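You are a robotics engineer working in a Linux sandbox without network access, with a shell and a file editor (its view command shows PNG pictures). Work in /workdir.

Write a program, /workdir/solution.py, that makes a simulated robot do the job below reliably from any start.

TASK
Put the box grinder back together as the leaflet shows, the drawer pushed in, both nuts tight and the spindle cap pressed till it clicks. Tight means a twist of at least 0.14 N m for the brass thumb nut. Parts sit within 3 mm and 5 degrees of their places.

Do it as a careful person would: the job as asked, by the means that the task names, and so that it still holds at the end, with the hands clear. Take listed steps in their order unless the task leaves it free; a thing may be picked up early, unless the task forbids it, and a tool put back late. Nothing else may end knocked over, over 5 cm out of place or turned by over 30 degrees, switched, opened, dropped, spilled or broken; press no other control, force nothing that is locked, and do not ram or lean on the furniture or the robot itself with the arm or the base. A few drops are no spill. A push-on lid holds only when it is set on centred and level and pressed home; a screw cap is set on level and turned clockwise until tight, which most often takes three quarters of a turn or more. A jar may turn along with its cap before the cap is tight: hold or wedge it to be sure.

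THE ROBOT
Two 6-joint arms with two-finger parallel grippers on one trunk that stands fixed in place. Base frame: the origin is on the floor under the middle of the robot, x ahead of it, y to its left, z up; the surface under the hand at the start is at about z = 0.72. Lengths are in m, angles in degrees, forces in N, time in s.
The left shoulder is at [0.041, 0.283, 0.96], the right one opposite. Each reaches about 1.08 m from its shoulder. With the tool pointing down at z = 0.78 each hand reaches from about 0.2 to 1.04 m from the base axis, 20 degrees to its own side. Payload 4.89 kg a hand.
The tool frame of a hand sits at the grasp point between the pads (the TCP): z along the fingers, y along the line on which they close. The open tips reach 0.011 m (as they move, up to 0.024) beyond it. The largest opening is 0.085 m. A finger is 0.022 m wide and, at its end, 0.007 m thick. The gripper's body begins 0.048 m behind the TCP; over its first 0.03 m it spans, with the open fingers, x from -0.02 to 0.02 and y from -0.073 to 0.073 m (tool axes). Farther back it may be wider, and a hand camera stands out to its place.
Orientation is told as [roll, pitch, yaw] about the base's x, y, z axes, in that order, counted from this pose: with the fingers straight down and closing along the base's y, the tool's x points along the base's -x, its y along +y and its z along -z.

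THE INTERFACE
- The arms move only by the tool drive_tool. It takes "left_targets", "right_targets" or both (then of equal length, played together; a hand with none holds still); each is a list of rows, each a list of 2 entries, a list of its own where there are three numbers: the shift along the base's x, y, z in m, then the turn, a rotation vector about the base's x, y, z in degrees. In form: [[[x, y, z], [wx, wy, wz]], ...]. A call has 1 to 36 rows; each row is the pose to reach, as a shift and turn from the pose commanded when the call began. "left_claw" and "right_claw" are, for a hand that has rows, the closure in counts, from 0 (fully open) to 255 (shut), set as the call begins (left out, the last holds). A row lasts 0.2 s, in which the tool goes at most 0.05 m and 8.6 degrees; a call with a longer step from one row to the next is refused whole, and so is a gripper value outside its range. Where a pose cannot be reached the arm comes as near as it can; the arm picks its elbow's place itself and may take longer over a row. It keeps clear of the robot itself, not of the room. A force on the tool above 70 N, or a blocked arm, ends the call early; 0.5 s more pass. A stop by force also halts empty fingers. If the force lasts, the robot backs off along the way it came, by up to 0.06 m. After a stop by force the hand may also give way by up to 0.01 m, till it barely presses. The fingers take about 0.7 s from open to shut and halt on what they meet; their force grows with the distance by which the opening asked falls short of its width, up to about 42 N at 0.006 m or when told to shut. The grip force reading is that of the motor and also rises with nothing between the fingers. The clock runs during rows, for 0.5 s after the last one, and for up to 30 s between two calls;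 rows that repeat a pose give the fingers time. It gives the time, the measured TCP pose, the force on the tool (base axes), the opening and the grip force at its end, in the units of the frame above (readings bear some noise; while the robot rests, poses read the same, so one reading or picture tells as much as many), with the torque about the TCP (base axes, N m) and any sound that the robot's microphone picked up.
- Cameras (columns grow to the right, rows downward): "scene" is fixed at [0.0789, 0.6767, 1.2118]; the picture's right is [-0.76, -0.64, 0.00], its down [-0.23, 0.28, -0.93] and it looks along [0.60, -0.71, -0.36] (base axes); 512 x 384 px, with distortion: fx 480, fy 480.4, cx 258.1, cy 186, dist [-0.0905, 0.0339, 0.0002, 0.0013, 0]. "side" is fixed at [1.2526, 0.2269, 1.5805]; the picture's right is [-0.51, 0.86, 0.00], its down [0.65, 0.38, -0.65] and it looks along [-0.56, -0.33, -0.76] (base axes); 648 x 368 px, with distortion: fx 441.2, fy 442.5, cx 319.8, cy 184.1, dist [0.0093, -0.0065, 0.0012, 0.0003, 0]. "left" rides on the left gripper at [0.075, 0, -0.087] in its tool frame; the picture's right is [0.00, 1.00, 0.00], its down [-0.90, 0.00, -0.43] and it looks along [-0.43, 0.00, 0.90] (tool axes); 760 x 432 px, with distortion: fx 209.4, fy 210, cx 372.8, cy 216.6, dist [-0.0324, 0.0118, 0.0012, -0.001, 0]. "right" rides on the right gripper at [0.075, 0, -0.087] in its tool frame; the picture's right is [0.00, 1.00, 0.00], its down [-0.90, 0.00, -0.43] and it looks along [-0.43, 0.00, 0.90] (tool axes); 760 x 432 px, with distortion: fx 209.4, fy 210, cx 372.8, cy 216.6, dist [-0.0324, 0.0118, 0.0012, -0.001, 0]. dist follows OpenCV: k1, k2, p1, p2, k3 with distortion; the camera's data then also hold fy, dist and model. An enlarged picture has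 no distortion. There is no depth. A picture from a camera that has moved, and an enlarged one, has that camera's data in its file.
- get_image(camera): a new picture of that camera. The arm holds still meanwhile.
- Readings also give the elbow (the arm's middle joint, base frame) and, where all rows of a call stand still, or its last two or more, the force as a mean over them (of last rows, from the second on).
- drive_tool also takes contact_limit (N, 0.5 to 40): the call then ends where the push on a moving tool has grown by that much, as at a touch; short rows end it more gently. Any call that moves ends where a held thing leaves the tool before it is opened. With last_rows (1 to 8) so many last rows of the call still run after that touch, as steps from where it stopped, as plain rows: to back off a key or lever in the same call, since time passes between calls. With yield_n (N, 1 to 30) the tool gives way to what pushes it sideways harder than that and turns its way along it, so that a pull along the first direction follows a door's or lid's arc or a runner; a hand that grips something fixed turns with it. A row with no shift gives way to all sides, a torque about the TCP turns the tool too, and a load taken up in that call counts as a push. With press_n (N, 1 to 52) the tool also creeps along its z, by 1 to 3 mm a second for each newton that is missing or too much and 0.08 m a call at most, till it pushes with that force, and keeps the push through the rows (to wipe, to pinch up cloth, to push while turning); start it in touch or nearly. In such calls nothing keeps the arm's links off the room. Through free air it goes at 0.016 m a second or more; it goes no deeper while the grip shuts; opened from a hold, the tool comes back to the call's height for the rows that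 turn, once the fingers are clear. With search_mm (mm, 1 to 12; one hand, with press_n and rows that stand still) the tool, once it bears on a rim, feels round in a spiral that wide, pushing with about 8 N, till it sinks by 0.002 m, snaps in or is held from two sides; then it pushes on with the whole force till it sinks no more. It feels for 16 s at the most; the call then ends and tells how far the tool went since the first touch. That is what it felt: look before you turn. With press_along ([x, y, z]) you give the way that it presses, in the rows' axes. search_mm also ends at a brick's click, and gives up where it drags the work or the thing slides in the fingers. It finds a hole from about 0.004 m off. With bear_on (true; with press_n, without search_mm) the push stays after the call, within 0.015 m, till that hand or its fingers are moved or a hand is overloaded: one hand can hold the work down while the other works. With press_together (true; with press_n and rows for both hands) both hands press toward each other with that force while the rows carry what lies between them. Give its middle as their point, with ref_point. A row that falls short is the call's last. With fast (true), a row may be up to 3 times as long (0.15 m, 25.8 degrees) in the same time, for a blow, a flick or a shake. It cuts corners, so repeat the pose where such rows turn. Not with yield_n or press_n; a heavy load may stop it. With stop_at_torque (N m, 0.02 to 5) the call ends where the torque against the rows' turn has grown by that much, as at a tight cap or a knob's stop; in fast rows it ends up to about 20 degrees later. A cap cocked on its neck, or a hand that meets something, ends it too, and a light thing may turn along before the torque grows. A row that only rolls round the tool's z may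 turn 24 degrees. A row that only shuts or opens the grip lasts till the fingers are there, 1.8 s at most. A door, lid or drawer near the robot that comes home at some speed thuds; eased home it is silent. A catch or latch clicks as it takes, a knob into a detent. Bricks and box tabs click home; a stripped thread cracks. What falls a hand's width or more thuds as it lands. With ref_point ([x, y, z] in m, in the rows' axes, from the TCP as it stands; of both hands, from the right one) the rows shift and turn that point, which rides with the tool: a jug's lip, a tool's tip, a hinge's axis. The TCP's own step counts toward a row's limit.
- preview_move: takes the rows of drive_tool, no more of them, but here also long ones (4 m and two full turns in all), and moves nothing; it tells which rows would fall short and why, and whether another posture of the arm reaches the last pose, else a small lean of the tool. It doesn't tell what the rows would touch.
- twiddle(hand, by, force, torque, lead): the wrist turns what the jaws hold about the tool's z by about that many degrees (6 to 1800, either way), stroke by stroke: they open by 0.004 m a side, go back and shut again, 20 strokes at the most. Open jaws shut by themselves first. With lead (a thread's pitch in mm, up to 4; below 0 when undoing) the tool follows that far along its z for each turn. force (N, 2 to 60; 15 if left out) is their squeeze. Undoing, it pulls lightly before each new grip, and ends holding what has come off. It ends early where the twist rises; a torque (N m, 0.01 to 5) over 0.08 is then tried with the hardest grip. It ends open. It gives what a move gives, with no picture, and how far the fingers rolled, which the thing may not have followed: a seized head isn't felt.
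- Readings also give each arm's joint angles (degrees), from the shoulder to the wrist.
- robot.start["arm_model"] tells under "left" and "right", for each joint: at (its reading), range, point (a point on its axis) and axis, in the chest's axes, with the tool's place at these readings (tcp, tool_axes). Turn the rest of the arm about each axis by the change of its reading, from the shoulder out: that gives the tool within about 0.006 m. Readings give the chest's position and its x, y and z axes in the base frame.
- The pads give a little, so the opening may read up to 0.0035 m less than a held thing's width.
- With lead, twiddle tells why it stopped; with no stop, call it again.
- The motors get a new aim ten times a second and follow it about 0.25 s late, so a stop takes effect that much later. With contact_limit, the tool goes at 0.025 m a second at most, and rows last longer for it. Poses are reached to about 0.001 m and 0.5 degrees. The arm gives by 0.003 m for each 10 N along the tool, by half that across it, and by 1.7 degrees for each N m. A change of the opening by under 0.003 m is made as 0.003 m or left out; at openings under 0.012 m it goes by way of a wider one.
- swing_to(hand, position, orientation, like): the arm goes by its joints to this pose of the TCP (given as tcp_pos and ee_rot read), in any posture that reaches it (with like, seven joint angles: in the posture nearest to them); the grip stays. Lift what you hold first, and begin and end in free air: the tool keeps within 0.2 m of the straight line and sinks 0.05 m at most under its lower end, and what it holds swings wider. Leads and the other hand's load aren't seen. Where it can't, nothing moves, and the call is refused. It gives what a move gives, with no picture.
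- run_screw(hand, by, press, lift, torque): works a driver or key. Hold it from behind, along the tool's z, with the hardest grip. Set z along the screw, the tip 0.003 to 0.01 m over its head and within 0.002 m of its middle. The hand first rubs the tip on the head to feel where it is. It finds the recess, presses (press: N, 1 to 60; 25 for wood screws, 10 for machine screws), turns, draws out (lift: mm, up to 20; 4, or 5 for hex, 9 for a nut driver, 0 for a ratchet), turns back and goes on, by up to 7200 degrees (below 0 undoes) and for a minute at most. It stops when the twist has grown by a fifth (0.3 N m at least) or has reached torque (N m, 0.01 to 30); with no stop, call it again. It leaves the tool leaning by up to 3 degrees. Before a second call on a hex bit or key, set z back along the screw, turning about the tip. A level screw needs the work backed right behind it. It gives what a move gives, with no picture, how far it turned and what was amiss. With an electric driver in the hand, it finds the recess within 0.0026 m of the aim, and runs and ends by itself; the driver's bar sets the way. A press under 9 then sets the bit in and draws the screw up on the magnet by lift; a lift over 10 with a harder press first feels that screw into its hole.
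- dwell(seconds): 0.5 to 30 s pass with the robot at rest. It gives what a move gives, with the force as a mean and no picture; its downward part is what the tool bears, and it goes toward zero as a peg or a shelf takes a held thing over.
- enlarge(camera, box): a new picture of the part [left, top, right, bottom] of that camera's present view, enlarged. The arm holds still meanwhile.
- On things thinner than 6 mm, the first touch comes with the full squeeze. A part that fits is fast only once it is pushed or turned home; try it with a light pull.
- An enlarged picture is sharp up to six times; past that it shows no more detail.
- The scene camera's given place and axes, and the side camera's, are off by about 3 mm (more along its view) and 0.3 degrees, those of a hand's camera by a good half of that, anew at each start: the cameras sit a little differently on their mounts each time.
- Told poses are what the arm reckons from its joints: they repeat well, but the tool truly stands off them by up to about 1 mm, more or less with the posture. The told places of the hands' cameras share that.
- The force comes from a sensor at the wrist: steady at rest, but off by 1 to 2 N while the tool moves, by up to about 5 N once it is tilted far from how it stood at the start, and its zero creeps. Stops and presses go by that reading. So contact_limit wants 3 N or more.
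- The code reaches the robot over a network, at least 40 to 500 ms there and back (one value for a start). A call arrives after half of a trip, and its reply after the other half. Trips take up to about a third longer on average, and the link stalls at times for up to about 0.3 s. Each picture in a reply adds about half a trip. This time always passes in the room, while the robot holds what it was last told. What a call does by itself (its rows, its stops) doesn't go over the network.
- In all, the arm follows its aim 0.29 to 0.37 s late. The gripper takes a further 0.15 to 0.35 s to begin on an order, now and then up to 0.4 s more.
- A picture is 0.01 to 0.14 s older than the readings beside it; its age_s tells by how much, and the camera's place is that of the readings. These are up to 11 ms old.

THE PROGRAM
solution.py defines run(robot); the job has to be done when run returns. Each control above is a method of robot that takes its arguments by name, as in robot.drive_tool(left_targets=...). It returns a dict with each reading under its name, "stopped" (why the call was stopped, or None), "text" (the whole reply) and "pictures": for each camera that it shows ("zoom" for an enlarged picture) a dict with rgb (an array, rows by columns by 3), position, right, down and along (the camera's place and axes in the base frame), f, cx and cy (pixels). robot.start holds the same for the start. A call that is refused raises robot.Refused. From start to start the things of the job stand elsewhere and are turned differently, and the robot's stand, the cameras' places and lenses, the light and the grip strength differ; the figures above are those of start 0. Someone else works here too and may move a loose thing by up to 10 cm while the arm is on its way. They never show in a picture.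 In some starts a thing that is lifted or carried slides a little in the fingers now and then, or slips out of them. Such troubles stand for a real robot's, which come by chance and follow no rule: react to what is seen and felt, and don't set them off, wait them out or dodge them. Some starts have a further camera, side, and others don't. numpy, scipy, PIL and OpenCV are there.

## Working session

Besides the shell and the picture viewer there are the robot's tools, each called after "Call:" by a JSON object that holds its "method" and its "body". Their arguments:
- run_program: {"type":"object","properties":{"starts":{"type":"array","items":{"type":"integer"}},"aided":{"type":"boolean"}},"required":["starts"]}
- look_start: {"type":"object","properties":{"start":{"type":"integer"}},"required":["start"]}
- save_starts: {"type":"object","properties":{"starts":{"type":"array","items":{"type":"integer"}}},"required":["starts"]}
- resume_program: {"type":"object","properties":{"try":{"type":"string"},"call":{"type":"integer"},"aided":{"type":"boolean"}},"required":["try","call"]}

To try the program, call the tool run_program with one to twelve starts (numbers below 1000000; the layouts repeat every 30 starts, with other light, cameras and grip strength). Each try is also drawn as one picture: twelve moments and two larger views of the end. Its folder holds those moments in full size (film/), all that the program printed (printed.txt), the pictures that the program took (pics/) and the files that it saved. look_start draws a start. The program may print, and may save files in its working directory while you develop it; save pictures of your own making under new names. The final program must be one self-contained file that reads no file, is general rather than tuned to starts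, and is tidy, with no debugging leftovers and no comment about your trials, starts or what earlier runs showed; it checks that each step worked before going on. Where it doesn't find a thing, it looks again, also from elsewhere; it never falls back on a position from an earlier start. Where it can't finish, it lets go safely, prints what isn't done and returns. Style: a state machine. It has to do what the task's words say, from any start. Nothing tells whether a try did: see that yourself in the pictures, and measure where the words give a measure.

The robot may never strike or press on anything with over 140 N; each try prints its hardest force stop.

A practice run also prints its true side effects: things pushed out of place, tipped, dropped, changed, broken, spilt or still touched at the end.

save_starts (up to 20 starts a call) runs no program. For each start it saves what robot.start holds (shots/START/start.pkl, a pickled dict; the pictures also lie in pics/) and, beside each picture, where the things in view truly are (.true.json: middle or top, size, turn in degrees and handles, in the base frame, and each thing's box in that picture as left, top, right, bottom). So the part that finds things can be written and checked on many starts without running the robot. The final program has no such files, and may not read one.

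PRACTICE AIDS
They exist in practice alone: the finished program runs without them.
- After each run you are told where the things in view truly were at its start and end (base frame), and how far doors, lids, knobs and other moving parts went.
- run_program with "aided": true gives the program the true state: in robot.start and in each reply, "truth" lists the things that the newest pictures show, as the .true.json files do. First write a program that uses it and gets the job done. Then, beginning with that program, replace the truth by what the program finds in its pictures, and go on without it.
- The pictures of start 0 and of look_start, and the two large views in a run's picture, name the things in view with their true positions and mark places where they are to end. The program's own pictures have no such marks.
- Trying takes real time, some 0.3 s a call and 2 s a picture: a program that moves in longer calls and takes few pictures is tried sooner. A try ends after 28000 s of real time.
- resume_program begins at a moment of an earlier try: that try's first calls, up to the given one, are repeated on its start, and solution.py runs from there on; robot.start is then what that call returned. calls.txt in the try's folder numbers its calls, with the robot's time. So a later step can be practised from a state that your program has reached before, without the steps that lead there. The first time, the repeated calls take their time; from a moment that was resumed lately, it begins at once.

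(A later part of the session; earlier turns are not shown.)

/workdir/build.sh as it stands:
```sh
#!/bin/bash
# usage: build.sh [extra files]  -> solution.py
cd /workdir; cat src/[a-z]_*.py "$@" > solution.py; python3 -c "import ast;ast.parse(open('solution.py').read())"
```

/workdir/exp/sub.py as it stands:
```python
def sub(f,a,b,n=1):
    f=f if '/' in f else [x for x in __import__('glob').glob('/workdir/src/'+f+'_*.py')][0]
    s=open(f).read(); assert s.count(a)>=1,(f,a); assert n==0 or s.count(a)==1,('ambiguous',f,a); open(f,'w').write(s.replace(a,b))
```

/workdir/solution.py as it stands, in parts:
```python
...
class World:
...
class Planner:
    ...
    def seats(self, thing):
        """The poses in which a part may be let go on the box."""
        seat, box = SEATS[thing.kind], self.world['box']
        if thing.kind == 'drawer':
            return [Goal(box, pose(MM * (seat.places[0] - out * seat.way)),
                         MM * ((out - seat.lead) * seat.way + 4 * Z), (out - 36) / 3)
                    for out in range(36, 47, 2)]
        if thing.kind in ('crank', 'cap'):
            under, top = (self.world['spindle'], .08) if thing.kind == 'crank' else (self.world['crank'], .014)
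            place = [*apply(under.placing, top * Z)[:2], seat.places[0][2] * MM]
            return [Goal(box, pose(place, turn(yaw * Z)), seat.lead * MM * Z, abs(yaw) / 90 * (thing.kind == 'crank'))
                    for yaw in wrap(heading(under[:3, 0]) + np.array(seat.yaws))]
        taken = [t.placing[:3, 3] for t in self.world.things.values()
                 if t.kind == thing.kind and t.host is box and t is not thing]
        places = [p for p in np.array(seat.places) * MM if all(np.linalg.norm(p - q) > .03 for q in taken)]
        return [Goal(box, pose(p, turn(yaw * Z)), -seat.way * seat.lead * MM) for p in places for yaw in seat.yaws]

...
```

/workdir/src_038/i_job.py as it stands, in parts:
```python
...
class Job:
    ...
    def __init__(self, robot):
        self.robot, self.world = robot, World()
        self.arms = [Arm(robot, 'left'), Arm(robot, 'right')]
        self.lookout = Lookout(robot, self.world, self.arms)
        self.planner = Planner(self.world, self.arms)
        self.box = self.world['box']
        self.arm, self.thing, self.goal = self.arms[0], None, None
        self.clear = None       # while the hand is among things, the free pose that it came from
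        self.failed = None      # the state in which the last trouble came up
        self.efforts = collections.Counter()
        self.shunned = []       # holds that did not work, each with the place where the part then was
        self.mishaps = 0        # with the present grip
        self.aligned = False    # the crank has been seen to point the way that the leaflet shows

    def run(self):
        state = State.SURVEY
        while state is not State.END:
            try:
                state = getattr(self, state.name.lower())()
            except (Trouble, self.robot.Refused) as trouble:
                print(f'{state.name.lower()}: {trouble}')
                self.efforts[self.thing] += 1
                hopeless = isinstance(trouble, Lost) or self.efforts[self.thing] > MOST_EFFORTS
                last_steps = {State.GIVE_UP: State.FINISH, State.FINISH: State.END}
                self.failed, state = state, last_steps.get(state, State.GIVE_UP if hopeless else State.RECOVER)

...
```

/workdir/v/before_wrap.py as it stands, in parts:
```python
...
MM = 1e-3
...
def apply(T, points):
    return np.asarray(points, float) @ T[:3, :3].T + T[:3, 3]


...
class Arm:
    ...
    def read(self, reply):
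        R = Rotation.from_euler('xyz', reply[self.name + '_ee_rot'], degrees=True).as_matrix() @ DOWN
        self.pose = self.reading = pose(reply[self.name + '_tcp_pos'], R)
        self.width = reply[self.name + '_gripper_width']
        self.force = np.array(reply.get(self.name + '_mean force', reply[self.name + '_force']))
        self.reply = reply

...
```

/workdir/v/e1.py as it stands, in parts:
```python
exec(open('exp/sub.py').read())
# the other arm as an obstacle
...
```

Call:
{"method": "run_program", "body": {"starts": [160,161,162,163,164,165,166,167,168,169]}}

```text
start 160: the program crashed; ended at 719 s after 291 calls; force stops 0; side effects: none; picture: runs/038_start160/film.png
truly, at the start (base frame, m): grinder box middle [0.806, -0.065, 0.775], turned 103.0 degrees; grounds drawer middle [0.669, -0.208, 0.751], turned -82.0 degrees; burr ring middle [0.68, -0.095, 0.739], turned -51.0 degrees; burr spindle middle [0.99, 0.026, 0.764], turned -52.0 degrees; grinder hopper middle [0.875, 0.125, 0.751], turned 0.0 degrees; grinder crank middle [0.712, -0.377, 0.744], turned -25.0 degrees; brass thumb nut middle [0.763, -0.49, 0.727], turned -96.0 degrees; brass thumb nut middle [0.845, -0.403, 0.736], turned 117.0 degrees; spindle cap middle [0.872, -0.464, 0.728], turned 153.0 degrees; grey work board middle [0.815, -0.12, 0.73], turned -90.0 degrees
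truly, at the end (base frame, m): grinder box middle [0.791, -0.029, 0.775], turned 28.0 degrees; grounds drawer middle [0.802, -0.048, 0.761], turned 28.0 degrees; burr ring middle [0.791, -0.028, 0.807], turned 29.0 degrees; burr spindle middle [0.791, -0.028, 0.831], turned -56.0 degrees; grinder hopper middle [0.79, -0.028, 0.829], turned -107.0 degrees; grinder crank middle [0.712, -0.377, 0.744], turned -25.0 degrees; brass thumb nut middle [0.81, 0.036, 0.818], turned -59.0 degrees; brass thumb nut middle [0.771, -0.094, 0.818], turned 120.0 degrees; spindle cap middle [0.872, -0.464, 0.728], turned 153.0 degrees; leaflet middle [1.099, -0.491, 0.853], turned -91.0 degrees; grey work board middle [0.815, -0.12, 0.73], turned -90.0 degrees; sandwich press switch middle [0.72, -0.859, 0.928], turned to -7.0 degrees (shut -7.0, open 7.0)
truly, parts that move: sandwich press switch turns from -7 (shut) to 7 (open) degrees: -7 at the start, -7 to -7 on the way, -7 at the end; sandwich press plate turns from 0 (shut) to 100 (open) degrees: -0 at the start, -0 to -0 on the way, -0 at the end
Traceback (most recent call last):
  File "solution.py", line 2290, in run
    Job(robot).run()
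    ~~~~~~~~~~~~~~^^
  File "solution.py", line 1930, in run
    state = getattr(self, state.name.lower())()
  File "solution.py", line 1973, in pick
    arm, i, thing.pose = self.planner.plan_pick(thing, shunned)
                         ~~~~~~~~~~~~~~~~~~~~~~^^^^^^^^^^^^^^^^
  File "solution.py", line 1842, in plan_pick
    for goals in filter(None, self.choices(thing)):
                 ~~~~~~^^^^^^^^^^^^^^^^^^^^^^^^^^^
  File "solution.py", line 1774, in choices
    yield self.seats(thing)
          ~~~~~~~~~~^^^^^^^
  File "solution.py", line 1685, in seats
    for yaw in wrap(heading(under[:3, 0]) + np.array(seat.yaws))]
                            ~~~~~^^^^^^^
TypeError: 'Thing' object is not subscriptable

start 161: the program crashed; ended at 678 s after 336 calls; force stops 0; side effects: none; picture: runs/038_start161/film.png
truly, at the start (base frame, m): grinder box middle [0.795, 0.03, 0.775], turned -90.0 degrees; grounds drawer middle [0.651, -0.045, 0.749], turned -27.0 degrees; burr ring middle [0.7, 0.227, 0.739], turned 62.0 degrees; burr spindle middle [0.908, -0.126, 0.772], turned -47.0 degrees; grinder hopper middle [0.875, 0.275, 0.751], turned 0.0 degrees; grinder crank middle [0.759, -0.294, 0.741], turned -152.0 degrees; brass thumb nut middle [0.947, -0.346, 0.727], turned -153.0 degrees; brass thumb nut middle [0.685, -0.234, 0.736], turned 38.0 degrees; spindle cap middle [0.853, -0.219, 0.737], turned 38.0 degrees
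truly, at the end (base frame, m): grinder box middle [0.796, 0.03, 0.775], turned -90.0 degrees; grounds drawer middle [0.773, 0.03, 0.761], turned -90.0 degrees; burr ring middle [0.796, 0.03, 0.807], turned -90.0 degrees; burr spindle middle [0.796, 0.03, 0.831], turned -46.0 degrees; grinder hopper middle [0.796, 0.03, 0.829], turned -45.0 degrees; grinder crank middle [0.76, -0.294, 0.741], turned -153.0 degrees; brass thumb nut middle [0.748, 0.078, 0.818], turned -174.0 degrees; brass thumb nut middle [0.844, -0.018, 0.818], turned 47.0 degrees; spindle cap middle [0.853, -0.219, 0.737], turned 38.0 degrees; grey work board middle [0.815, 0.03, 0.73], turned -90.0 degrees; leaflet middle [1.094, -0.35, 0.853], turned -88.0 degrees
truly, parts that move: sandwich press switch turns from -7 (shut) to 7 (open) degrees: -7 at the start, -7 to -7 on the way, -7 at the end; sandwich press plate turns from 0 (shut) to 100 (open) degrees: -0 at the start, -0 to -0 on the way, -0 at the end; kitchen scale tare button slides from 0 (shut) to 2 (open) mm: -0 at the start, -0 to -0 on the way, -0 at the end
carry: the first nut has slipped out of the fingers
carry: the second nut has slipped out of the fingers
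Traceback (most recent call last):
  File "solution.py", line 2290, in run
    Job(robot).run()
    ~~~~~~~~~~~~~~^^
  File "solution.py", line 1930, in run
    state = getattr(self, state.name.lower())()
  File "solution.py", line 1973, in pick
    arm, i, thing.pose = self.planner.plan_pick(thing, shunned)
                         ~~~~~~~~~~~~~~~~~~~~~~^^^^^^^^^^^^^^^^
  File "solution.py", line 1842, in plan_pick
    for goals in filter(None, self.choices(thing)):
                 ~~~~~~^^^^^^^^^^^^^^^^^^^^^^^^^^^
  File "solution.py", line 1774, in choices
    yield self.seats(thing)
          ~~~~~~~~~~^^^^^^^
  File "solution.py", line 1685, in seats
    for yaw in wrap(heading(under[:3, 0]) + np.array(seat.yaws))]
                            ~~~~~^^^^^^^
TypeError: 'Thing' object is not subscriptable

start 162: the program crashed; ended at 738 s after 362 calls; force stops 0; side effects: none; picture: runs/038_start162/film.png
truly, at the start (base frame, m): grinder box middle [0.766, 0.152, 0.775], turned -89.0 degrees; grounds drawer middle [0.681, -0.027, 0.751], turned 82.0 degrees; burr ring middle [0.642, 0.132, 0.739], turned -78.0 degrees; burr spindle middle [0.97, 0.219, 0.728], turned 110.0 degrees; grinder hopper middle [0.825, 0.325, 0.751], turned 0.0 degrees; grinder crank middle [0.764, -0.282, 0.735], turned 12.0 degrees; brass thumb nut middle [0.635, -0.218, 0.736], turned 176.0 degrees; brass thumb nut middle [0.868, -0.224, 0.736], turned -68.0 degrees; spindle cap middle [0.809, -0.202, 0.737], turned 5.0 degrees; grey work board middle [0.765, 0.08, 0.73], turned -90.0 degrees
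truly, at the end (base frame, m): grinder box middle [0.515, 0.096, 0.766], turned -75.0 degrees; grounds drawer middle [0.493, 0.091, 0.752], turned -75.0 degrees; burr ring middle [0.515, 0.097, 0.798], turned -74.0 degrees; burr spindle middle [0.515, 0.097, 0.823], turned 177.0 degrees; grinder hopper middle [0.515, 0.096, 0.82], turned -29.0 degrees; grinder crank middle [0.764, -0.282, 0.735], turned 12.0 degrees; brass thumb nut middle [0.574, 0.063, 0.809], turned -174.0 degrees; brass thumb nut middle [0.456, 0.13, 0.809], turned -70.0 degrees; spindle cap middle [0.809, -0.202, 0.737], turned 5.0 degrees; leaflet middle [1.034, -0.303, 0.853], turned -88.0 degrees; grey work board middle [0.765, 0.08, 0.73], turned -90.0 degrees
truly, parts that move: sandwich press switch turns from -7 (shut) to 7 (open) degrees: -7 at the start, -7 to -7 on the way, -7 at the end; sandwich press plate turns from 0 (shut) to 100 (open) degrees: -0 at the start, -0 to -0 on the way, -0 at the end
pick: the hopper is no longer where it was
Traceback (most recent call last):
  File "solution.py", line 2290, in run
    Job(robot).run()
    ~~~~~~~~~~~~~~^^
  File "solution.py", line 1930, in run
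    state = getattr(self, state.name.lower())()
  File "solution.py", line 1973, in pick
    arm, i, thing.pose = self.planner.plan_pick(thing, shunned)
                         ~~~~~~~~~~~~~~~~~~~~~~^^^^^^^^^^^^^^^^
  File "solution.py", line 1842, in plan_pick
    for goals in filter(None, self.choices(thing)):
                 ~~~~~~^^^^^^^^^^^^^^^^^^^^^^^^^^^
  File "solution.py", line 1774, in choices
    yield self.seats(thing)
          ~~~~~~~~~~^^^^^^^
  File "solution.py", line 1685, in seats
    for yaw in wrap(heading(under[:3, 0]) + np.array(seat.yaws))]
                            ~~~~~^^^^^^^
TypeError: 'Thing' object is not subscriptable

start 163: the program crashed; ended at 666 s after 335 calls; force stops 0; side effects: none; picture: runs/038_start163/film.png
truly, at the start (base frame, m): grinder box middle [0.879, -0.039, 0.775], turned -161.0 degrees; grounds drawer middle [0.802, -0.215, 0.751], turned -90.0 degrees; burr ring middle [0.805, 0.092, 0.739], turned -13.0 degrees; burr spindle middle [1.02, 0.019, 0.764], turned 148.0 degrees; grinder hopper middle [0.925, 0.175, 0.751], turned 0.0 degrees; grinder crank middle [0.983, -0.297, 0.744], turned -90.0 degrees; brass thumb nut middle [0.874, -0.348, 0.736], turned 116.0 degrees; brass thumb nut middle [0.816, -0.374, 0.736], turned 124.0 degrees; spindle cap middle [0.957, -0.368, 0.737], turned 12.0 degrees
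truly, at the end (base frame, m): grinder box middle [0.795, -0.024, 0.775], turned -101.0 degrees; grounds drawer middle [0.773, -0.02, 0.761], turned -101.0 degrees; burr ring middle [0.795, -0.024, 0.807], turned -101.0 degrees; burr spindle middle [0.795, -0.024, 0.831], turned 141.0 degrees; grinder hopper middle [0.795, -0.024, 0.829], turned -57.0 degrees; grinder crank middle [0.983, -0.297, 0.744], turned -90.0 degrees; brass thumb nut middle [0.757, 0.032, 0.818], turned 104.0 degrees; brass thumb nut middle [0.833, -0.08, 0.818], turned 119.0 degrees; spindle cap middle [0.957, -0.368, 0.737], turned 12.0 degrees; leaflet middle [1.141, -0.452, 0.853], turned -91.0 degrees; grey work board middle [0.865, -0.07, 0.73], turned -90.0 degrees
truly, parts that move: sandwich press switch turns from -7 (shut) to 7 (open) degrees: -7 at the start, -7 to -7 on the way, -7 at the end
pick: the hopper is no longer where it was
Traceback (most recent call last):
  File "solution.py", line 2290, in run
    Job(robot).run()
    ~~~~~~~~~~~~~~^^
  File "solution.py", line 1930, in run
    state = getattr(self, state.name.lower())()
  File "solution.py", line 1973, in pick
    arm, i, thing.pose = self.planner.plan_pick(thing, shunned)
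                         ~~~~~~~~~~~~~~~~~~~~~~^^^^^^^^^^^^^^^^
  File "solution.py", line 1842, in plan_pick
    for goals in filter(None, self.choices(thing)):
                 ~~~~~~^^^^^^^^^^^^^^^^^^^^^^^^^^^
  File "solution.py", line 1774, in choices
    yield self.seats(thing)
          ~~~~~~~~~~^^^^^^^
  File "solution.py", line 1685, in seats
    for yaw in wrap(heading(under[:3, 0]) + np.array(seat.yaws))]
                            ~~~~~^^^^^^^
TypeError: 'Thing' object is not subscriptable

start 164: the program crashed; ended at 754 s after 307 calls; force stops 0; side effects: none; picture: runs/038_start164/film.png
truly, at the start (base frame, m): grinder box middle [0.72, 0.051, 0.775], turned 88.0 degrees; grounds drawer middle [0.661, -0.179, 0.751], turned -10.0 degrees; burr ring middle [0.666, 0.179, 0.739], turned -135.0 degrees; burr spindle middle [0.866, -0.084, 0.772], turned 103.0 degrees; grinder hopper middle [0.806, 0.229, 0.751], turned 0.0 degrees; grinder crank middle [0.883, -0.324, 0.744], turned -72.0 degrees; brass thumb nut middle [0.663, -0.292, 0.736], turned 40.0 degrees; brass thumb nut middle [0.793, -0.377, 0.727], turned 175.0 degrees; spindle cap middle [0.826, -0.309, 0.737], turned -128.0 degrees; blue shorts middle [0.876, 0.433, 0.752], its own corners (two of the hem, then the upper outer ends) [[0.863, 0.387, 0.721], [0.989, 0.399, 0.721], [0.994, 0.507, 0.726], [0.863, 0.533, 0.723]], the middle of its top edge [0.953, 0.458, 0.721], 18% lying open; grey work board middle [0.748, -0.016, 0.73], turned -90.0 degrees
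truly, at the end (base frame, m): grinder box middle [0.678, 0.015, 0.775], turned 89.0 degrees; grounds drawer middle [0.701, 0.015, 0.761], turned 89.0 degrees; burr ring middle [0.678, 0.015, 0.807], turned -91.0 degrees; burr spindle middle [0.678, 0.015, 0.831], turned 119.0 degrees; grinder hopper middle [0.678, 0.015, 0.829], turned -47.0 degrees; grinder crank middle [0.883, -0.325, 0.744], turned -72.0 degrees; brass thumb nut middle [0.725, -0.034, 0.818], turned 41.0 degrees; brass thumb nut middle [0.631, 0.064, 0.818], turned -175.0 degrees; spindle cap middle [0.826, -0.309, 0.737], turned -128.0 degrees; leaflet middle [1.048, -0.397, 0.853], turned -89.0 degrees; grey work board middle [0.748, -0.016, 0.73], turned -90.0 degrees
truly, parts that move: sandwich press switch turns from -7 (shut) to 7 (open) degrees: -7 at the start, -7 to -7 on the way, -7 at the end
Traceback (most recent call last):
  File "solution.py", line 2290, in run
    Job(robot).run()
    ~~~~~~~~~~~~~~^^
  File "solution.py", line 1930, in run
    state = getattr(self, state.name.lower())()
  File "solution.py", line 1973, in pick
    arm, i, thing.pose = self.planner.plan_pick(thing, shunned)
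                         ~~~~~~~~~~~~~~~~~~~~~~^^^^^^^^^^^^^^^^
  File "solution.py", line 1842, in plan_pick
    for goals in filter(None, self.choices(thing)):
                 ~~~~~~^^^^^^^^^^^^^^^^^^^^^^^^^^^
  File "solution.py", line 1774, in choices
    yield self.seats(thing)
          ~~~~~~~~~~^^^^^^^
  File "solution.py", line 1685, in seats
    for yaw in wrap(heading(under[:3, 0]) + np.array(seat.yaws))]
                            ~~~~~^^^^^^^
TypeError: 'Thing' object is not subscriptable

start 165: the program crashed; ended at 738 s after 337 calls; force stops 0; side effects: none; picture: runs/038_start165/film.png
truly, at the start (base frame, m): grinder box middle [0.678, 0.117, 0.775], turned 97.0 degrees; grounds drawer middle [0.692, -0.046, 0.751], turned 3.0 degrees; burr ring middle [0.642, 0.361, 0.739], turned -133.0 degrees; burr spindle middle [0.76, 0.26, 0.772], turned -112.0 degrees; grinder hopper middle [0.777, 0.337, 0.751], turned 1.0 degrees; grinder crank middle [0.836, -0.183, 0.744], turned 97.0 degrees; brass thumb nut middle [0.628, -0.179, 0.736], turned -51.0 degrees; brass thumb nut middle [0.668, -0.237, 0.731], turned -5.0 degrees; spindle cap middle [0.775, -0.185, 0.737], turned -103.0 degrees
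truly, at the end (base frame, m): grinder box middle [0.652, 0.12, 0.775], turned 7.0 degrees; grounds drawer middle [0.654, 0.097, 0.761], turned 7.0 degrees; burr ring middle [0.652, 0.12, 0.807], turned -173.0 degrees; burr spindle middle [0.652, 0.12, 0.832], turned -117.0 degrees; grinder hopper middle [0.652, 0.119, 0.829], turned 51.0 degrees; grinder crank middle [0.836, -0.184, 0.744], turned 97.0 degrees; brass thumb nut middle [0.61, 0.066, 0.818], turned -51.0 degrees; brass thumb nut middle [0.694, 0.173, 0.818], turned -70.0 degrees; spindle cap middle [0.775, -0.185, 0.737], turned -103.0 degrees; leaflet middle [0.995, -0.3, 0.853], turned -90.0 degrees; grey work board middle [0.722, 0.09, 0.73], turned -89.0 degrees
truly, parts that move: sandwich press switch turns from -7 (shut) to 7 (open) degrees: -7 at the start, -7 to -7 on the way, -7 at the end; sandwich press plate turns from 0 (shut) to 100 (open) degrees: -0 at the start, -0 to -0 on the way, -0 at the end
Traceback (most recent call last):
  File "solution.py", line 2290, in run
    Job(robot).run()
    ~~~~~~~~~~~~~~^^
  File "solution.py", line 1930, in run
    state = getattr(self, state.name.lower())()
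  File "solution.py", line 1973, in pick
    arm, i, thing.pose = self.planner.plan_pick(thing, shunned)
                         ~~~~~~~~~~~~~~~~~~~~~~^^^^^^^^^^^^^^^^
  File "solution.py", line 1842, in plan_pick
    for goals in filter(None, self.choices(thing)):
                 ~~~~~~^^^^^^^^^^^^^^^^^^^^^^^^^^^
  File "solution.py", line 1774, in choices
    yield self.seats(thing)
          ~~~~~~~~~~^^^^^^^
  File "solution.py", line 1685, in seats
    for yaw in wrap(heading(under[:3, 0]) + np.array(seat.yaws))]
                            ~~~~~^^^^^^^
TypeError: 'Thing' object is not subscriptable

start 166: the program crashed; ended at 635 s after 334 calls; force stops 0; side effects: none; picture: runs/038_start166/film.png
truly, at the start (base frame, m): grinder box middle [0.677, 0.086, 0.775], turned -70.0 degrees; grounds drawer middle [0.653, -0.048, 0.751], turned -90.0 degrees; burr ring middle [0.644, 0.311, 0.739], turned 130.0 degrees; burr spindle middle [0.812, 0.108, 0.772], turned -127.0 degrees; grinder hopper middle [0.775, 0.342, 0.751], turned 0.0 degrees; grinder crank middle [0.833, -0.13, 0.744], turned -90.0 degrees; brass thumb nut middle [0.759, -0.282, 0.727], turned -71.0 degrees; brass thumb nut middle [0.639, -0.176, 0.736], turned 77.0 degrees; spindle cap middle [0.773, -0.169, 0.737], turned -73.0 degrees; leaflet middle [0.989, -0.295, 0.853], turned -90.0 degrees; grey work board middle [0.715, 0.097, 0.73], turned -90.0 degrees; blue shorts middle [0.826, 0.533, 0.752], its own corners (two of the hem, then the upper outer ends) [[0.813, 0.487, 0.721], [0.939, 0.499, 0.721], [0.945, 0.607, 0.726], [0.813, 0.633, 0.723]], the middle of its top edge [0.903, 0.558, 0.721], 18% lying open; sandwich press switch middle [0.62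, -0.659, 0.928], turned to -7.0 degrees (shut -7.0, open 7.0)
truly, at the end (base frame, m): grinder box middle [0.677, 0.086, 0.775], turned -70.0 degrees; grounds drawer middle [0.656, 0.078, 0.761], turned -70.0 degrees; burr ring middle [0.677, 0.086, 0.807], turned 109.0 degrees; burr spindle middle [0.677, 0.086, 0.831], turned -127.0 degrees; grinder hopper middle [0.676, 0.086, 0.829], turned -25.0 degrees; grinder crank middle [0.833, -0.13, 0.744], turned -90.0 degrees; brass thumb nut middle [0.738, 0.057, 0.818], turned -68.0 degrees; brass thumb nut middle [0.615, 0.115, 0.818], turned 79.0 degrees; spindle cap middle [0.773, -0.169, 0.737], turned -73.0 degrees; leaflet middle [0.989, -0.295, 0.853], turned -90.0 degrees; grey work board middle [0.715, 0.097, 0.73], turned -90.0 degrees
truly, parts that move: sandwich press switch turns from -7 (shut) to 7 (open) degrees: -7 at the start, -7 to -7 on the way, -7 at the end; sandwich press plate turns from 0 (shut) to 100 (open) degrees: -0 at the start, -0 to -0 on the way, -0 at the end; kitchen scale tare button slides from 0 (shut) to 2 (open) mm: -0 at the start, -0 to -0 on the way, -0 at the end
insert: the drawer has slid in the fingers
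insert: the drawer does not go in
insert: the ring has slid in the fingers
Traceback (most recent call last):
  File "solution.py", line 2290, in run
    Job(robot).run()
    ~~~~~~~~~~~~~~^^
  File "solution.py", line 1930, in run
    state = getattr(self, state.name.lower())()
  File "solution.py", line 1973, in pick
    arm, i, thing.pose = self.planner.plan_pick(thing, shunned)
                         ~~~~~~~~~~~~~~~~~~~~~~^^^^^^^^^^^^^^^^
  File "solution.py", line 1842, in plan_pick
    for goals in filter(None, self.choices(thing)):
                 ~~~~~~^^^^^^^^^^^^^^^^^^^^^^^^^^^
  File "solution.py", line 1774, in choices
    yield self.seats(thing)
          ~~~~~~~~~~^^^^^^^
  File "solution.py", line 1685, in seats
    for yaw in wrap(heading(under[:3, 0]) + np.array(seat.yaws))]
                            ~~~~~^^^^^^^
TypeError: 'Thing' object is not subscriptable

start 167: the program crashed; ended at 811 s after 413 calls; force stops 0; side effects: none; picture: runs/038_start167/film.png
truly, at the start (base frame, m): grinder box middle [0.692, 0.08, 0.775], turned 123.0 degrees; grounds drawer middle [0.702, -0.063, 0.751], turned -89.0 degrees; burr ring middle [0.63, 0.236, 0.739], turned 15.0 degrees; burr spindle middle [0.824, 0.213, 0.772], turned 50.0 degrees; grinder hopper middle [0.818, 0.328, 0.751], turned 1.0 degrees; grinder crank middle [0.877, -0.226, 0.744], turned 129.0 degrees; brass thumb nut middle [0.73, -0.201, 0.736], turned 15.0 degrees; brass thumb nut middle [0.659, -0.218, 0.736], turned -117.0 degrees; spindle cap middle [0.807, -0.26, 0.728], turned 167.0 degrees
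truly, at the end (base frame, m): grinder box middle [0.693, 0.075, 0.775], turned 18.0 degrees; grounds drawer middle [0.7, 0.053, 0.761], turned 18.0 degrees; burr ring middle [0.694, 0.074, 0.807], turned 18.0 degrees; burr spindle middle [0.694, 0.074, 0.832], turned 44.0 degrees; grinder hopper middle [0.694, 0.074, 0.829], turned 63.0 degrees; grinder crank middle [0.877, -0.226, 0.744], turned 128.0 degrees; brass thumb nut middle [0.662, 0.014, 0.818], turned 36.0 degrees; brass thumb nut middle [0.725, 0.135, 0.818], turned -30.0 degrees; spindle cap middle [0.807, -0.26, 0.728], turned 167.0 degrees; leaflet middle [1.039, -0.29, 0.853], turned -92.0 degrees; grey work board middle [0.762, 0.083, 0.73], turned -89.0 degrees
truly, parts that move: sandwich press switch turns from -7 (shut) to 7 (open) degrees: -7 at the start, -7 to -7 on the way, -7 at the end; sandwich press plate turns from 0 (shut) to 100 (open) degrees: -0 at the start, -0 to -0 on the way, -0 at the end; kitchen scale tare button slides from 0 (shut) to 2 (open) mm: -0 at the start, -0 to -0 on the way, -0 at the end; mill crank turns from 0 (shut) to 360 (open) degrees: 0 at the start, 0 to 0 on the way, 0 at the end
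carry: the box has slipped out of the fingers
carry: the drawer has slipped out of the fingers
pick: the drawer has slipped out of the fingers
pick: the left arm was stopped: stopped in row 2 (left hand): the force on the tool changed by as much as was asked; the commanded pose now lies on the row's line, as far along as the tool got
insert: the hopper has slid in the fingers
carry: the first nut has slipped out of the fingers
Traceback (most recent call last):
  File "solution.py", line 2290, in run
    Job(robot).run()
    ~~~~~~~~~~~~~~^^
  File "solution.py", line 1930, in run
    state = getattr(self, state.name.lower())()
  File "solution.py", line 1973, in pick
    arm, i, thing.pose = self.planner.plan_pick(thing, shunned)
                         ~~~~~~~~~~~~~~~~~~~~~~^^^^^^^^^^^^^^^^
  File "solution.py", line 1842, in plan_pick
    for goals in filter(None, self.choices(thing)):
                 ~~~~~~^^^^^^^^^^^^^^^^^^^^^^^^^^^
  File "solution.py", line 1774, in choices
    yield self.seats(thing)
          ~~~~~~~~~~^^^^^^^
  File "solution.py", line 1685, in seats
    for yaw in wrap(heading(under[:3, 0]) + np.array(seat.yaws))]
                            ~~~~~^^^^^^^
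TypeError: 'Thing' object is not subscriptable

start 168: the program crashed; ended at 651 s after 298 calls; force stops 0; side effects: none; picture: runs/038_start168/film.png
truly, at the start (base frame, m): grinder box middle [0.686, 0.115, 0.775], turned -140.0 degrees; grounds drawer middle [0.631, -0.136, 0.751], turned -85.0 degrees; burr ring middle [0.639, 0.291, 0.739], turned -5.0 degrees; burr spindle middle [0.91, 0.066, 0.772], turned -12.0 degrees; grinder hopper middle [0.825, 0.275, 0.751], turned 0.0 degrees; grinder crank middle [0.903, -0.302, 0.741], turned 99.0 degrees; brass thumb nut middle [0.779, -0.272, 0.736], turned 155.0 degrees; brass thumb nut middle [0.662, -0.219, 0.736], turned -138.0 degrees; spindle cap middle [0.812, -0.317, 0.728], turned -47.0 degrees
truly, at the end (base frame, m): grinder box middle [0.685, 0.115, 0.775], turned -96.0 degrees; grounds drawer middle [0.663, 0.117, 0.761], turned -96.0 degrees; burr ring middle [0.685, 0.115, 0.807], turned -95.0 degrees; burr spindle middle [0.685, 0.115, 0.831], turned -12.0 degrees; grinder hopper middle [0.685, 0.115, 0.829], turned -50.0 degrees; grinder crank middle [0.903, -0.303, 0.741], turned 99.0 degrees; brass thumb nut middle [0.642, 0.167, 0.818], turned 146.0 degrees; brass thumb nut middle [0.728, 0.062, 0.818], turned -155.0 degrees; spindle cap middle [0.812, -0.317, 0.728], turned -47.0 degrees; leaflet middle [1.048, -0.338, 0.853], turned -92.0 degrees; grey work board middle [0.765, 0.03, 0.73], turned -90.0 degrees
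truly, parts that move: sandwich press switch turns from -7 (shut) to 7 (open) degrees: -7 at the start, -7 to -7 on the way, -7 at the end; kitchen scale tare button slides from 0 (shut) to 2 (open) mm: -0 at the start, -0 to -0 on the way, -0 at the end; sandwich press plate turns from 0 (shut) to 100 (open) degrees: -0 at the start, -0 to -0 on the way, -0 at the end
Traceback (most recent call last):
  File "solution.py", line 2290, in run
    Job(robot).run()
    ~~~~~~~~~~~~~~^^
  File "solution.py", line 1930, in run
    state = getattr(self, state.name.lower())()
  File "solution.py", line 1973, in pick
    arm, i, thing.pose = self.planner.plan_pick(thing, shunned)
                         ~~~~~~~~~~~~~~~~~~~~~~^^^^^^^^^^^^^^^^
  File "solution.py", line 1842, in plan_pick
    for goals in filter(None, self.choices(thing)):
                 ~~~~~~^^^^^^^^^^^^^^^^^^^^^^^^^^^
  File "solution.py", line 1774, in choices
    yield self.seats(thing)
          ~~~~~~~~~~^^^^^^^
  File "solution.py", line 1685, in seats
    for yaw in wrap(heading(under[:3, 0]) + np.array(seat.yaws))]
                            ~~~~~^^^^^^^
TypeError: 'Thing' object is not subscriptable

start 169: the program crashed; ended at 774 s after 387 calls; force stops 0; side effects: none; picture: runs/038_start169/film.png
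truly, at the start (base frame, m): grinder box middle [0.788, 0.036, 0.775], turned 122.0 degrees; grounds drawer middle [0.702, -0.115, 0.751], turned -90.0 degrees; burr ring middle [0.614, 0.044, 0.738], turned 10.0 degrees; burr spindle middle [0.985, 0.037, 0.728], turned -86.0 degrees; grinder hopper middle [0.825, 0.275, 0.751], turned 0.0 degrees; grinder crank middle [0.65, -0.198, 0.744], turned 2.0 degrees; brass thumb nut middle [0.686, -0.253, 0.736], turned 123.0 degrees; brass thumb nut middle [0.872, -0.216, 0.736], turned 29.0 degrees; spindle cap middle [0.827, -0.298, 0.729], turned 12.0 degrees; grey work board middle [0.765, 0.03, 0.73], turned -90.0 degrees
truly, at the end (base frame, m): grinder box middle [0.71, 0.117, 0.775], turned -118.0 degrees; grounds drawer middle [0.69, 0.128, 0.761], turned -118.0 degrees; burr ring middle [0.71, 0.117, 0.807], turned 62.0 degrees; burr spindle middle [0.71, 0.117, 0.831], turned 127.0 degrees; grinder hopper middle [0.71, 0.117, 0.829], turned -73.0 degrees; grinder crank middle [0.65, -0.198, 0.744], turned 2.0 degrees; brass thumb nut middle [0.69, 0.182, 0.818], turned 169.0 degrees; brass thumb nut middle [0.73, 0.053, 0.818], turned 15.0 degrees; spindle cap middle [0.827, -0.298, 0.729], turned 12.0 degrees; grey work board middle [0.765, 0.03, 0.73], turned -90.0 degrees; leaflet middle [1.034, -0.356, 0.853], turned -92.0 degrees
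truly, parts that move: sandwich press switch turns from -7 (shut) to 7 (open) degrees: -7 at the start, -7 to -7 on the way, -7 at the end; kitchen scale tare button slides from 0 (shut) to 2 (open) mm: -0 at the start, -0 to -0 on the way, -0 at the end; sandwich press plate turns from 0 (shut) to 100 (open) degrees: -0 at the start, -0 to -0 on the way, -0 at the end
carry: the second nut has slipped out of the fingers
Traceback (most recent call last):
  File "solution.py", line 2290, in run
    Job(robot).run()
    ~~~~~~~~~~~~~~^^
  File "solution.py", line 1930, in run
    state = getattr(self, state.name.lower())()
  File "solution.py", line 1973, in pick
    arm, i, thing.pose = self.planner.plan_pick(thing, shunned)
                         ~~~~~~~~~~~~~~~~~~~~~~^^^^^^^^^^^^^^^^
  File "solution.py", line 1842, in plan_pick
    for goals in filter(None, self.choices(thing)):
                 ~~~~~~^^^^^^^^^^^^^^^^^^^^^^^^^^^
  File "solution.py", line 1774, in choices
    yield self.seats(thing)
          ~~~~~~~~~~^^^^^^^
  File "solution.py", line 1685, in seats
    for yaw in wrap(heading(under[:3, 0]) + np.array(seat.yaws))]
                            ~~~~~^^^^^^^
TypeError: 'Thing' object is not subscriptable
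```

```bash
cd /workdir && python - <<'E'
exec(open('exp/sub.py').read())
sub('h','''            under, top = (self.world['spindle'], .08) if thing.kind == 'crank' else (self.world['crank'], .014)
            place = [*apply(under.placing, top * Z)[:2], seat.places[0][2] * MM]
''','''            bearer, top = ('spindle', .08) if thing.kind == 'crank' else ('crank', .014)
            under = self.world[bearer].placing
            place = [*apply(under, top * Z)[:2], seat.places[0][2] * MM]
''')
E
./build.sh; python - <<'E'
import ast,difflib
def fn(p):
    d={}
    def go(n,pre):
        for c in n.body:
            if isinstance(c,ast.ClassDef): go(c,c.name+'.')
            if isinstance(c,ast.FunctionDef):
                if ast.get_docstring(c): c.body=c.body[1:]
                d[pre+c.name]=ast.unparse(c).split('\n')
    go(ast.parse(open(p).read()),''); return d
a,b=fn('/workdir/v/before_wrap.py'),fn('/workdir/solution.py')
for k in b:
    if a[k]!=b[k] and not k.endswith('_shape'):
        print('##',k); print('\n'.join(l[0]+l[1:].strip()[:230] for l in list(difflib.unified_diff(a[k],b[k],n=1,lineterm=''))[3:]))
E
```

```text
## Shape.skin
 lo, hi = (self.hull.min(0), self.hull.max(0))
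-grid = np.stack(np.meshgrid(*[np.linspace(a, b, int((b - a) / step) + 2) for a, b in zip(lo, hi)]), -1).reshape(-1, 3)
+ticks = [np.linspace(a, b, int((b - a) / step) + 2) for a, b in zip(lo, hi)]
+grid = np.stack(np.meshgrid(*ticks), -1).reshape(-1, 3)
 grid = grid[np.abs(self.distance(grid)) < step / 2]
## Shape.cast
 s = np.where(flat, (r - r0) / (r1 - r0), (oh + wh * t - h0) / (h1 - h0))
-hit = (t > 0) & (s >= 0) & (s <= 1) & ((gap == 1) | (np.abs(o[..., 0] + way[..., 0] * t) <= gap * r))
+in_wall = (gap == 1) | (np.abs(o[..., 0] + way[..., 0] * t) <= gap * r)
+hit = (t > 0) & (s >= 0) & (s <= 1) & in_wall
 best = np.where(hit, np.minimum(best, t), best)
## fit
 gap, weight = view.find_edges(uv, normals, pixels)
-slope = np.stack([((view.project(points + 0.01 * MM * e) - uv) * normals).sum(1) / 0.01 for e in (X, Y, Z)], 1)
+moved = [view.project(points + 0.01 * MM * e) - uv for e in (X, Y, Z)]
+slope = np.stack([(m * normals).sum(1) / 0.01 for m in moved], 1)
 row = np.zeros((len(points), len(total)))
## Arm.move
 def move(self, goal, speed=0.2, **options):
-path = self.line(self.aim, goal, min(ROW_SHIFT, speed * 0.2), self.held.placing[:3, 3] if self.held else np.zeros(3))
+pivot = self.held.placing[:3, 3] if self.held else np.zeros(3)
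+path = self.line(self.aim, goal, min(ROW_SHIFT, speed * 0.2), pivot)
 if path is None:
## Arm.calibrate
 tip, side = (tip_reach(OPEN), OPEN / 2 + 0.012)
-view = self.picture(apply(self.pose, [[0.011, side, tip + 0.005], [0.011, -side, tip - 0.055], [0.011, side, tip - 0.055]]))
+corners = [[0.011, side, tip + 0.005], [0.011, -side, tip - 0.055], [0.011, side, tip - 0.055]]
+view = self.picture(apply(self.pose, corners))
 view.solids = []
## Room.route
 heights = [h for h in (0, 0.06, 0.09, 0.12, 0.15, 0.18, 0.22, 0.26, 0.32) if h > 0.14 or not far]
-for room, back, height in itertools.product(((0.018, False), (0.008, False), (0.008, True)), (0, 0.06, 0.15), heights):
-stations = [start, raised(start, world.table + height, back), raised(goal, world.table + height, back), goal]
+rooms = ((0.018, False), (0.008, False), (0.008, True))
+for room, back, height in itertools.product(rooms, (0, 0.06, 0.15), heights):
+level = world.table + height
+stations = [start, raised(start, level, back), raised(goal, level, back), goal]
 legs = [arm.line(a, b) for a, b in itertools.pairwise(stations) if not np.allclose(a, b, atol=1e-05)]
## Finder.sheet
 out = (np.abs(q) - np.array(size) / 2).max(-1)
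-kernel = 1.0 * (out < 0) * (out > -0.04) - 1.0 * (out > 0) * (out < 0.03) * (q[..., 0] < (size[0] / 2 if open_behind else 1))
+border = (out > 0) & (out < 0.03) & (q[..., 0] < (size[0] / 2 if open_behind else 1))
+kernel = 1.0 * (out < 0) * (out > -0.04) - border
 match = cv2.filter2D(found, -1, (kernel / np.abs(kernel).sum()).astype(np.float32), borderType=cv2.BORDER_CONSTANT)
## Finder.seeds
 return np.maximum(colour, 0) + off_cloth * np.clip(sample(corners, uv) / 0.14 - 0.25, 0, 1)
-found = self.mosaic(views, cells, measure, [] if perched else world.solids([thing])) * (world.off_board(cells) < 0.22)
+hiding = [] if perched else world.solids([thing])
+found = self.mosaic(views, cells, measure, hiding) * (world.off_board(cells) < 0.22)
 size = dict(spindle=0.008, crank=0.018).get(thing.kind, 0.42 * shape.radius) / CELL
 found = cv2.GaussianBlur(found, (0, 0), size) - 0.7 * cv2.GaussianBlur(found, (0, 0), 2.5 * size)
-peaks = np.argwhere((found == cv2.dilate(found, np.ones((int(4 * size) | 1,) * 2))) & (found > max(0.02, 0.3 * found.max())))
+highest = found == cv2.dilate(found, np.ones((int(4 * size) | 1,) * 2))
+peaks = np.argwhere(highest & (found > max(0.02, 0.3 * found.max())))
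 places = [cells[i, j] for i, j in sorted(peaks, key=lambda ij: -found[tuple(ij)])]
## Finder.matcher
 for table, at, layer, weight in ((edges, points, edge_bins(normals), 1 / 80), (evidence, apply(T, face), stuff, 0.5 / shape.bulk)):
-uv = np.clip((view.project(at + shifts[:, None]) - corner) / zoom + 0.5, 0, len(table) - 1).astype(int)
+uv = (view.project(at + shifts[:, None]) - corner) / zoom
+uv = np.clip(uv + 0.5, 0, len(table) - 1).astype(int)
 score = score + weight * table[uv[..., 1], uv[..., 0], layer].sum(1)
## Finder.slid
 shifts = np.mgrid[-2:3, :1, -6:17].reshape(3, -1).T * MM @ pads[:3, :3].T
-return max((best(turned(thing.pose, turn(a * pads[:3, 1]), pads[:3, 3]), shifts) for a in range(-42, 43, 3)), key=first)[1]
+swung = (turned(thing.pose, turn(a * pads[:3, 1]), pads[:3, 3]) for a in range(-42, 43, 3))
+return max((best(T, shifts) for T in swung), key=first)[1]
## Lookout.sweep
 for ys in columns[::(-1) ** row]:
-paths = [next(filter(None, (arm.line(arm.aim, pose((x + dx - back, y + dy, 1.04), turn(pitch * Y) @ DOWN)) for back in np.arange(0, 0.3, 0.02)))) for arm, y in zip(self.arms, ys)]
+R = turn(pitch * Y) @ DOWN
+paths = [next(filter(None, (arm.line(arm.aim, pose((x + dx - back, y + dy, 1.04), R)) for back in np.arange(0, 0.3, 0.02)))) for arm, y in zip(self.arms, ys)]
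 n = max(map(len, paths)) + 1
## Lookout.survey
 if thing.pose is None and thing.kind != 'stand':
-thing.pose = self.examine(thing, self.finder.candidates(thing, views, world.board[:3, 3], 0.56, 12)[:4])[1]
+candidates = self.finder.candidates(thing, views, world.board[:3, 3], 0.56, 12)
+thing.pose = self.examine(thing, candidates[:4])[1]
 return [thing.name for thing in missing if thing.pose is None and thing.kind != 'stand']
## Lookout.view_from
 attitudes = sorted(itertools.product((0, -15, -30, -45), (0, 25, -25, 50, -50, 80, -80, 120, -120)), key=lambda entry: abs(entry[1]) / 2 - entry[0])
-for scale, back in sorted(itertools.product((1, 1.25, 1.6), (0, 0.25, 0.5, 0.9, -0.25)), key=lambda e: e[0] + abs(e[1])):
+stances = itertools.product((1, 1.25, 1.6), (0, 0.25, 0.5, 0.9, -0.25))
+for scale, back in sorted(stances, key=lambda e: e[0] + abs(e[1])):
 distance = scale * (0.19 + 0.8 * radius)
@@ -13,3 +14,4 @@
 T = pose(eye - R @ arm.mount[:3, 3], R)
-if radius / distance - 0.56 < ray[0] / ray[2] < 0.3 and abs(ray[1]) < 0.75 * ray[2] and (room.gap(arm, T, arm.width) > 0.022):
+in_frame = radius / distance - 0.56 < ray[0] / ray[2] < 0.3 and abs(ray[1]) < 0.75 * ray[2]
+if in_frame and room.gap(arm, T, arm.width) > 0.022:
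 if room.route(arm, T, arm.width) is not None:
## Lookout.find_doorway
 view = self.view_from(self.use(self.nearest_arm(box.middle)), face, 0.06, Z - 0.85 * T[:3, 1], [box, drawer])
-sign, others = ((drawer.shape, drawer.pose), [drawer]) if drawer.host is box else ((SHAPES['doorway'], T), [])
+sign, others = ((SHAPES['doorway'], T), [])
+if drawer.host is box:
+sign, others = ((drawer.shape, drawer.pose), [drawer])
 support = edge_support(*sign, view, self.world.solids(others)) if view else []
## holds_of
 for grip in GRIPS[kind]:
-leans = (0, 10, -10, 20, -20) if kind in ('box', 'drawer', 'hopper') else np.arange(-180, 180, 7.5 if kind == 'spindle' else 15)
+leans = np.arange(-180, 180, 7.5 if kind == 'spindle' else 15)
+if kind in ('box', 'drawer', 'hopper'):
+leans = (0, 10, -10, 20, -20)
 for spin, lean, side, share in itertools.product(grip.spins, leans, (0, 4, -4), (1, 0.6, 0.2)):
## Planner.seats
 if thing.kind in ('crank', 'cap'):
-under, top = (self.world['spindle'].placing, 0.08) if thing.kind == 'crank' else (self.world['crank'].placing, 0.014)
+bearer, top = ('spindle', 0.08) if thing.kind == 'crank' else ('crank', 0.014)
+under = self.world[bearer].placing
 place = [*apply(under, top * Z)[:2], seat.places[0][2] * MM]
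## Planner.box_should_move
 self.hemmed_in = [thing for thing in self.loose_parts() if not self.can_pick(thing)]
-return not self.workable(box.pose, self.room_for(box, self.world['drawer']).points[:, :2]) and bool(self.box_places())
+others = self.room_for(box, self.world['drawer']).points[:, :2]
+return not self.workable(box.pose, others) and bool(self.box_places())
## Planner.box_places
 B = pose(spots[i], turn((heading(box.pose[:3, 0]) + yaws[j]) * Z))
-beside = np.linalg.norm(np.maximum(np.abs((others - B[:2, 3]) @ B[:2, :2]) - BOX_SIDE * MM, 0), axis=1).min()
+beyond = np.maximum(np.abs((others - B[:2, 3]) @ B[:2, :2]) - BOX_SIDE * MM, 0)
+beside = np.linalg.norm(beyond, axis=1).min()
 if np.ptp(world.floor(apply(B, corners))) == 0 and beside > 0.022 and self.workable(B, in_the_way, 0.012):
## Planner.plan_place
 for goals in self.choices(thing):
-goal = self.best_goal(room, arm, thing, inv(thing.placing), arm.width, [g for g in goals if may_seat or not g.host])[1]
+allowed = [g for g in goals if may_seat or not g.host]
+goal = self.best_goal(room, arm, thing, inv(thing.placing), arm.width, allowed)[1]
 if goal:
## Job.push_drawer
 touch = pose(MM * (SEATS['drawer'].places[0] + np.array([0, -KNOB_END - 11, 16])) + tip_reach(0) * Z)
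-tool, = self.take_up([[touch @ pose(R=turn(yaw * Z) @ DOWN)] for yaw in (90, 270)], 0, MM * np.array([0, -out - 12, 50]))
+tools = [[touch @ pose(R=turn(yaw * Z) @ DOWN)] for yaw in (90, 270)]
+tool, = self.take_up(tools, 0, MM * np.array([0, -out - 12, 50]))
 way = self.box.pose[:3, 1] * MM
## Job.tighten_nut
 home, met = (seat.places[0][2] * MM, collections.deque(maxlen=3))
-start, end = self.planner.plan_sweep(arm, nut, shifted(nut.pose, (home - nut.placing[2, 3]) * Z) @ hold.tool, NUT_LOOSE)
+lowest = shifted(nut.pose, (home - nut.placing[2, 3]) * Z) @ hold.tool
+start, end = self.planner.plan_sweep(arm, nut, lowest, NUT_LOOSE)
 for _ in range(int(8 * 360 / (end - start))):
## Job.lead_crank
 tools = [level @ hold.tool for hold in holds_of('crank') if hold.width == width and hold.cost < 3 and (abs(hold.tool[1, 1]) > 0.99)]
-arcs = [[turned(tool, turn(a * Z), hub) for a in np.linspace(0, swing, int(abs(swing) / 5) + 2)] for tool in tools]
+angles = np.linspace(0, swing, int(abs(swing) / 5) + 2)
+arcs = [[turned(tool, turn(a * Z), hub) for a in angles] for tool in tools]
 arc = self.take_up(arcs, opening_for(width), APPROACH * Z)
```

```bash
cd /workdir && python - <<'E'
exec(open('exp/sub.py').read())
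sub('i','except (Trouble, self.robot.Refused) as trouble:','except Exception as trouble:        # whatever goes wrong, the hands have to come free')
sub('i','self.robot, self.world = robot, World()','self.world = World()')
E
grep -n "self.robot" src/i_job.py; ./build.sh; awk 'length>120' solution.py; md5sum solution.py; rm -rf src_039; cp -r src src_039
```

```text
7526909e966073837094c851362164ae  solution.py
```

Call:
{"method": "run_program", "body": {"starts": [170]}}

```text
start 170: the program ran to its end; ended at 373 s after 156 calls; force stops 0; side effects: none; picture: runs/039_start170/film.png
truly, at the start (base frame, m): grinder box middle [0.677, -0.01, 0.775], turned 179.0 degrees; grounds drawer middle [0.648, -0.17, 0.751], turned -43.0 degrees; burr ring middle [0.665, 0.249, 0.735], turned 15.0 degrees; burr spindle middle [0.969, -0.132, 0.728], turned 87.0 degrees; grinder hopper middle [0.825, 0.175, 0.751], turned 0.0 degrees; grinder crank middle [0.938, -0.326, 0.73], turned -98.0 degrees; brass thumb nut middle [0.843, -0.462, 0.727], turned 155.0 degrees; brass thumb nut middle [0.624, -0.342, 0.736], turned 20.0 degrees; spindle cap middle [0.863, -0.344, 0.737], turned 2.0 degrees
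truly, at the end (base frame, m): grinder box middle [0.677, -0.01, 0.775], turned 179.0 degrees; grounds drawer middle [0.677, 0.012, 0.761], turned 179.0 degrees; burr ring middle [0.677, -0.01, 0.807], turned -1.0 degrees; burr spindle middle [1.12, -0.135, 0.727], turned -20.0 degrees; grinder hopper middle [0.825, 0.175, 0.751], turned 0.0 degrees; grinder crank middle [0.938, -0.326, 0.73], turned -98.0 degrees; brass thumb nut middle [0.843, -0.462, 0.727], turned 155.0 degrees; brass thumb nut middle [0.624, -0.342, 0.736], turned 20.0 degrees; spindle cap middle [0.863, -0.344, 0.737], turned 2.0 degrees
truly, parts that move: sandwich press switch turns from -7 (shut) to 7 (open) degrees: -7 at the start, -7 to -7 on the way, -7 at the end
insert: the ring has slid in the fingers
carry: the spindle has slipped out of the fingers
pick: there is no way to take hold of the spindle
pick: there is no way to take hold of the spindle
pick: there is no way to take hold of the spindle
pick: there is no way to take hold of the spindle
pick: there is no way to take hold of the spindle
pick: there is no way to take hold of the spindle
pick: there is no way to take hold of the spindle
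not done: spindle, hopper, first nut, second nut, crank, cap, the turn of the crank
```

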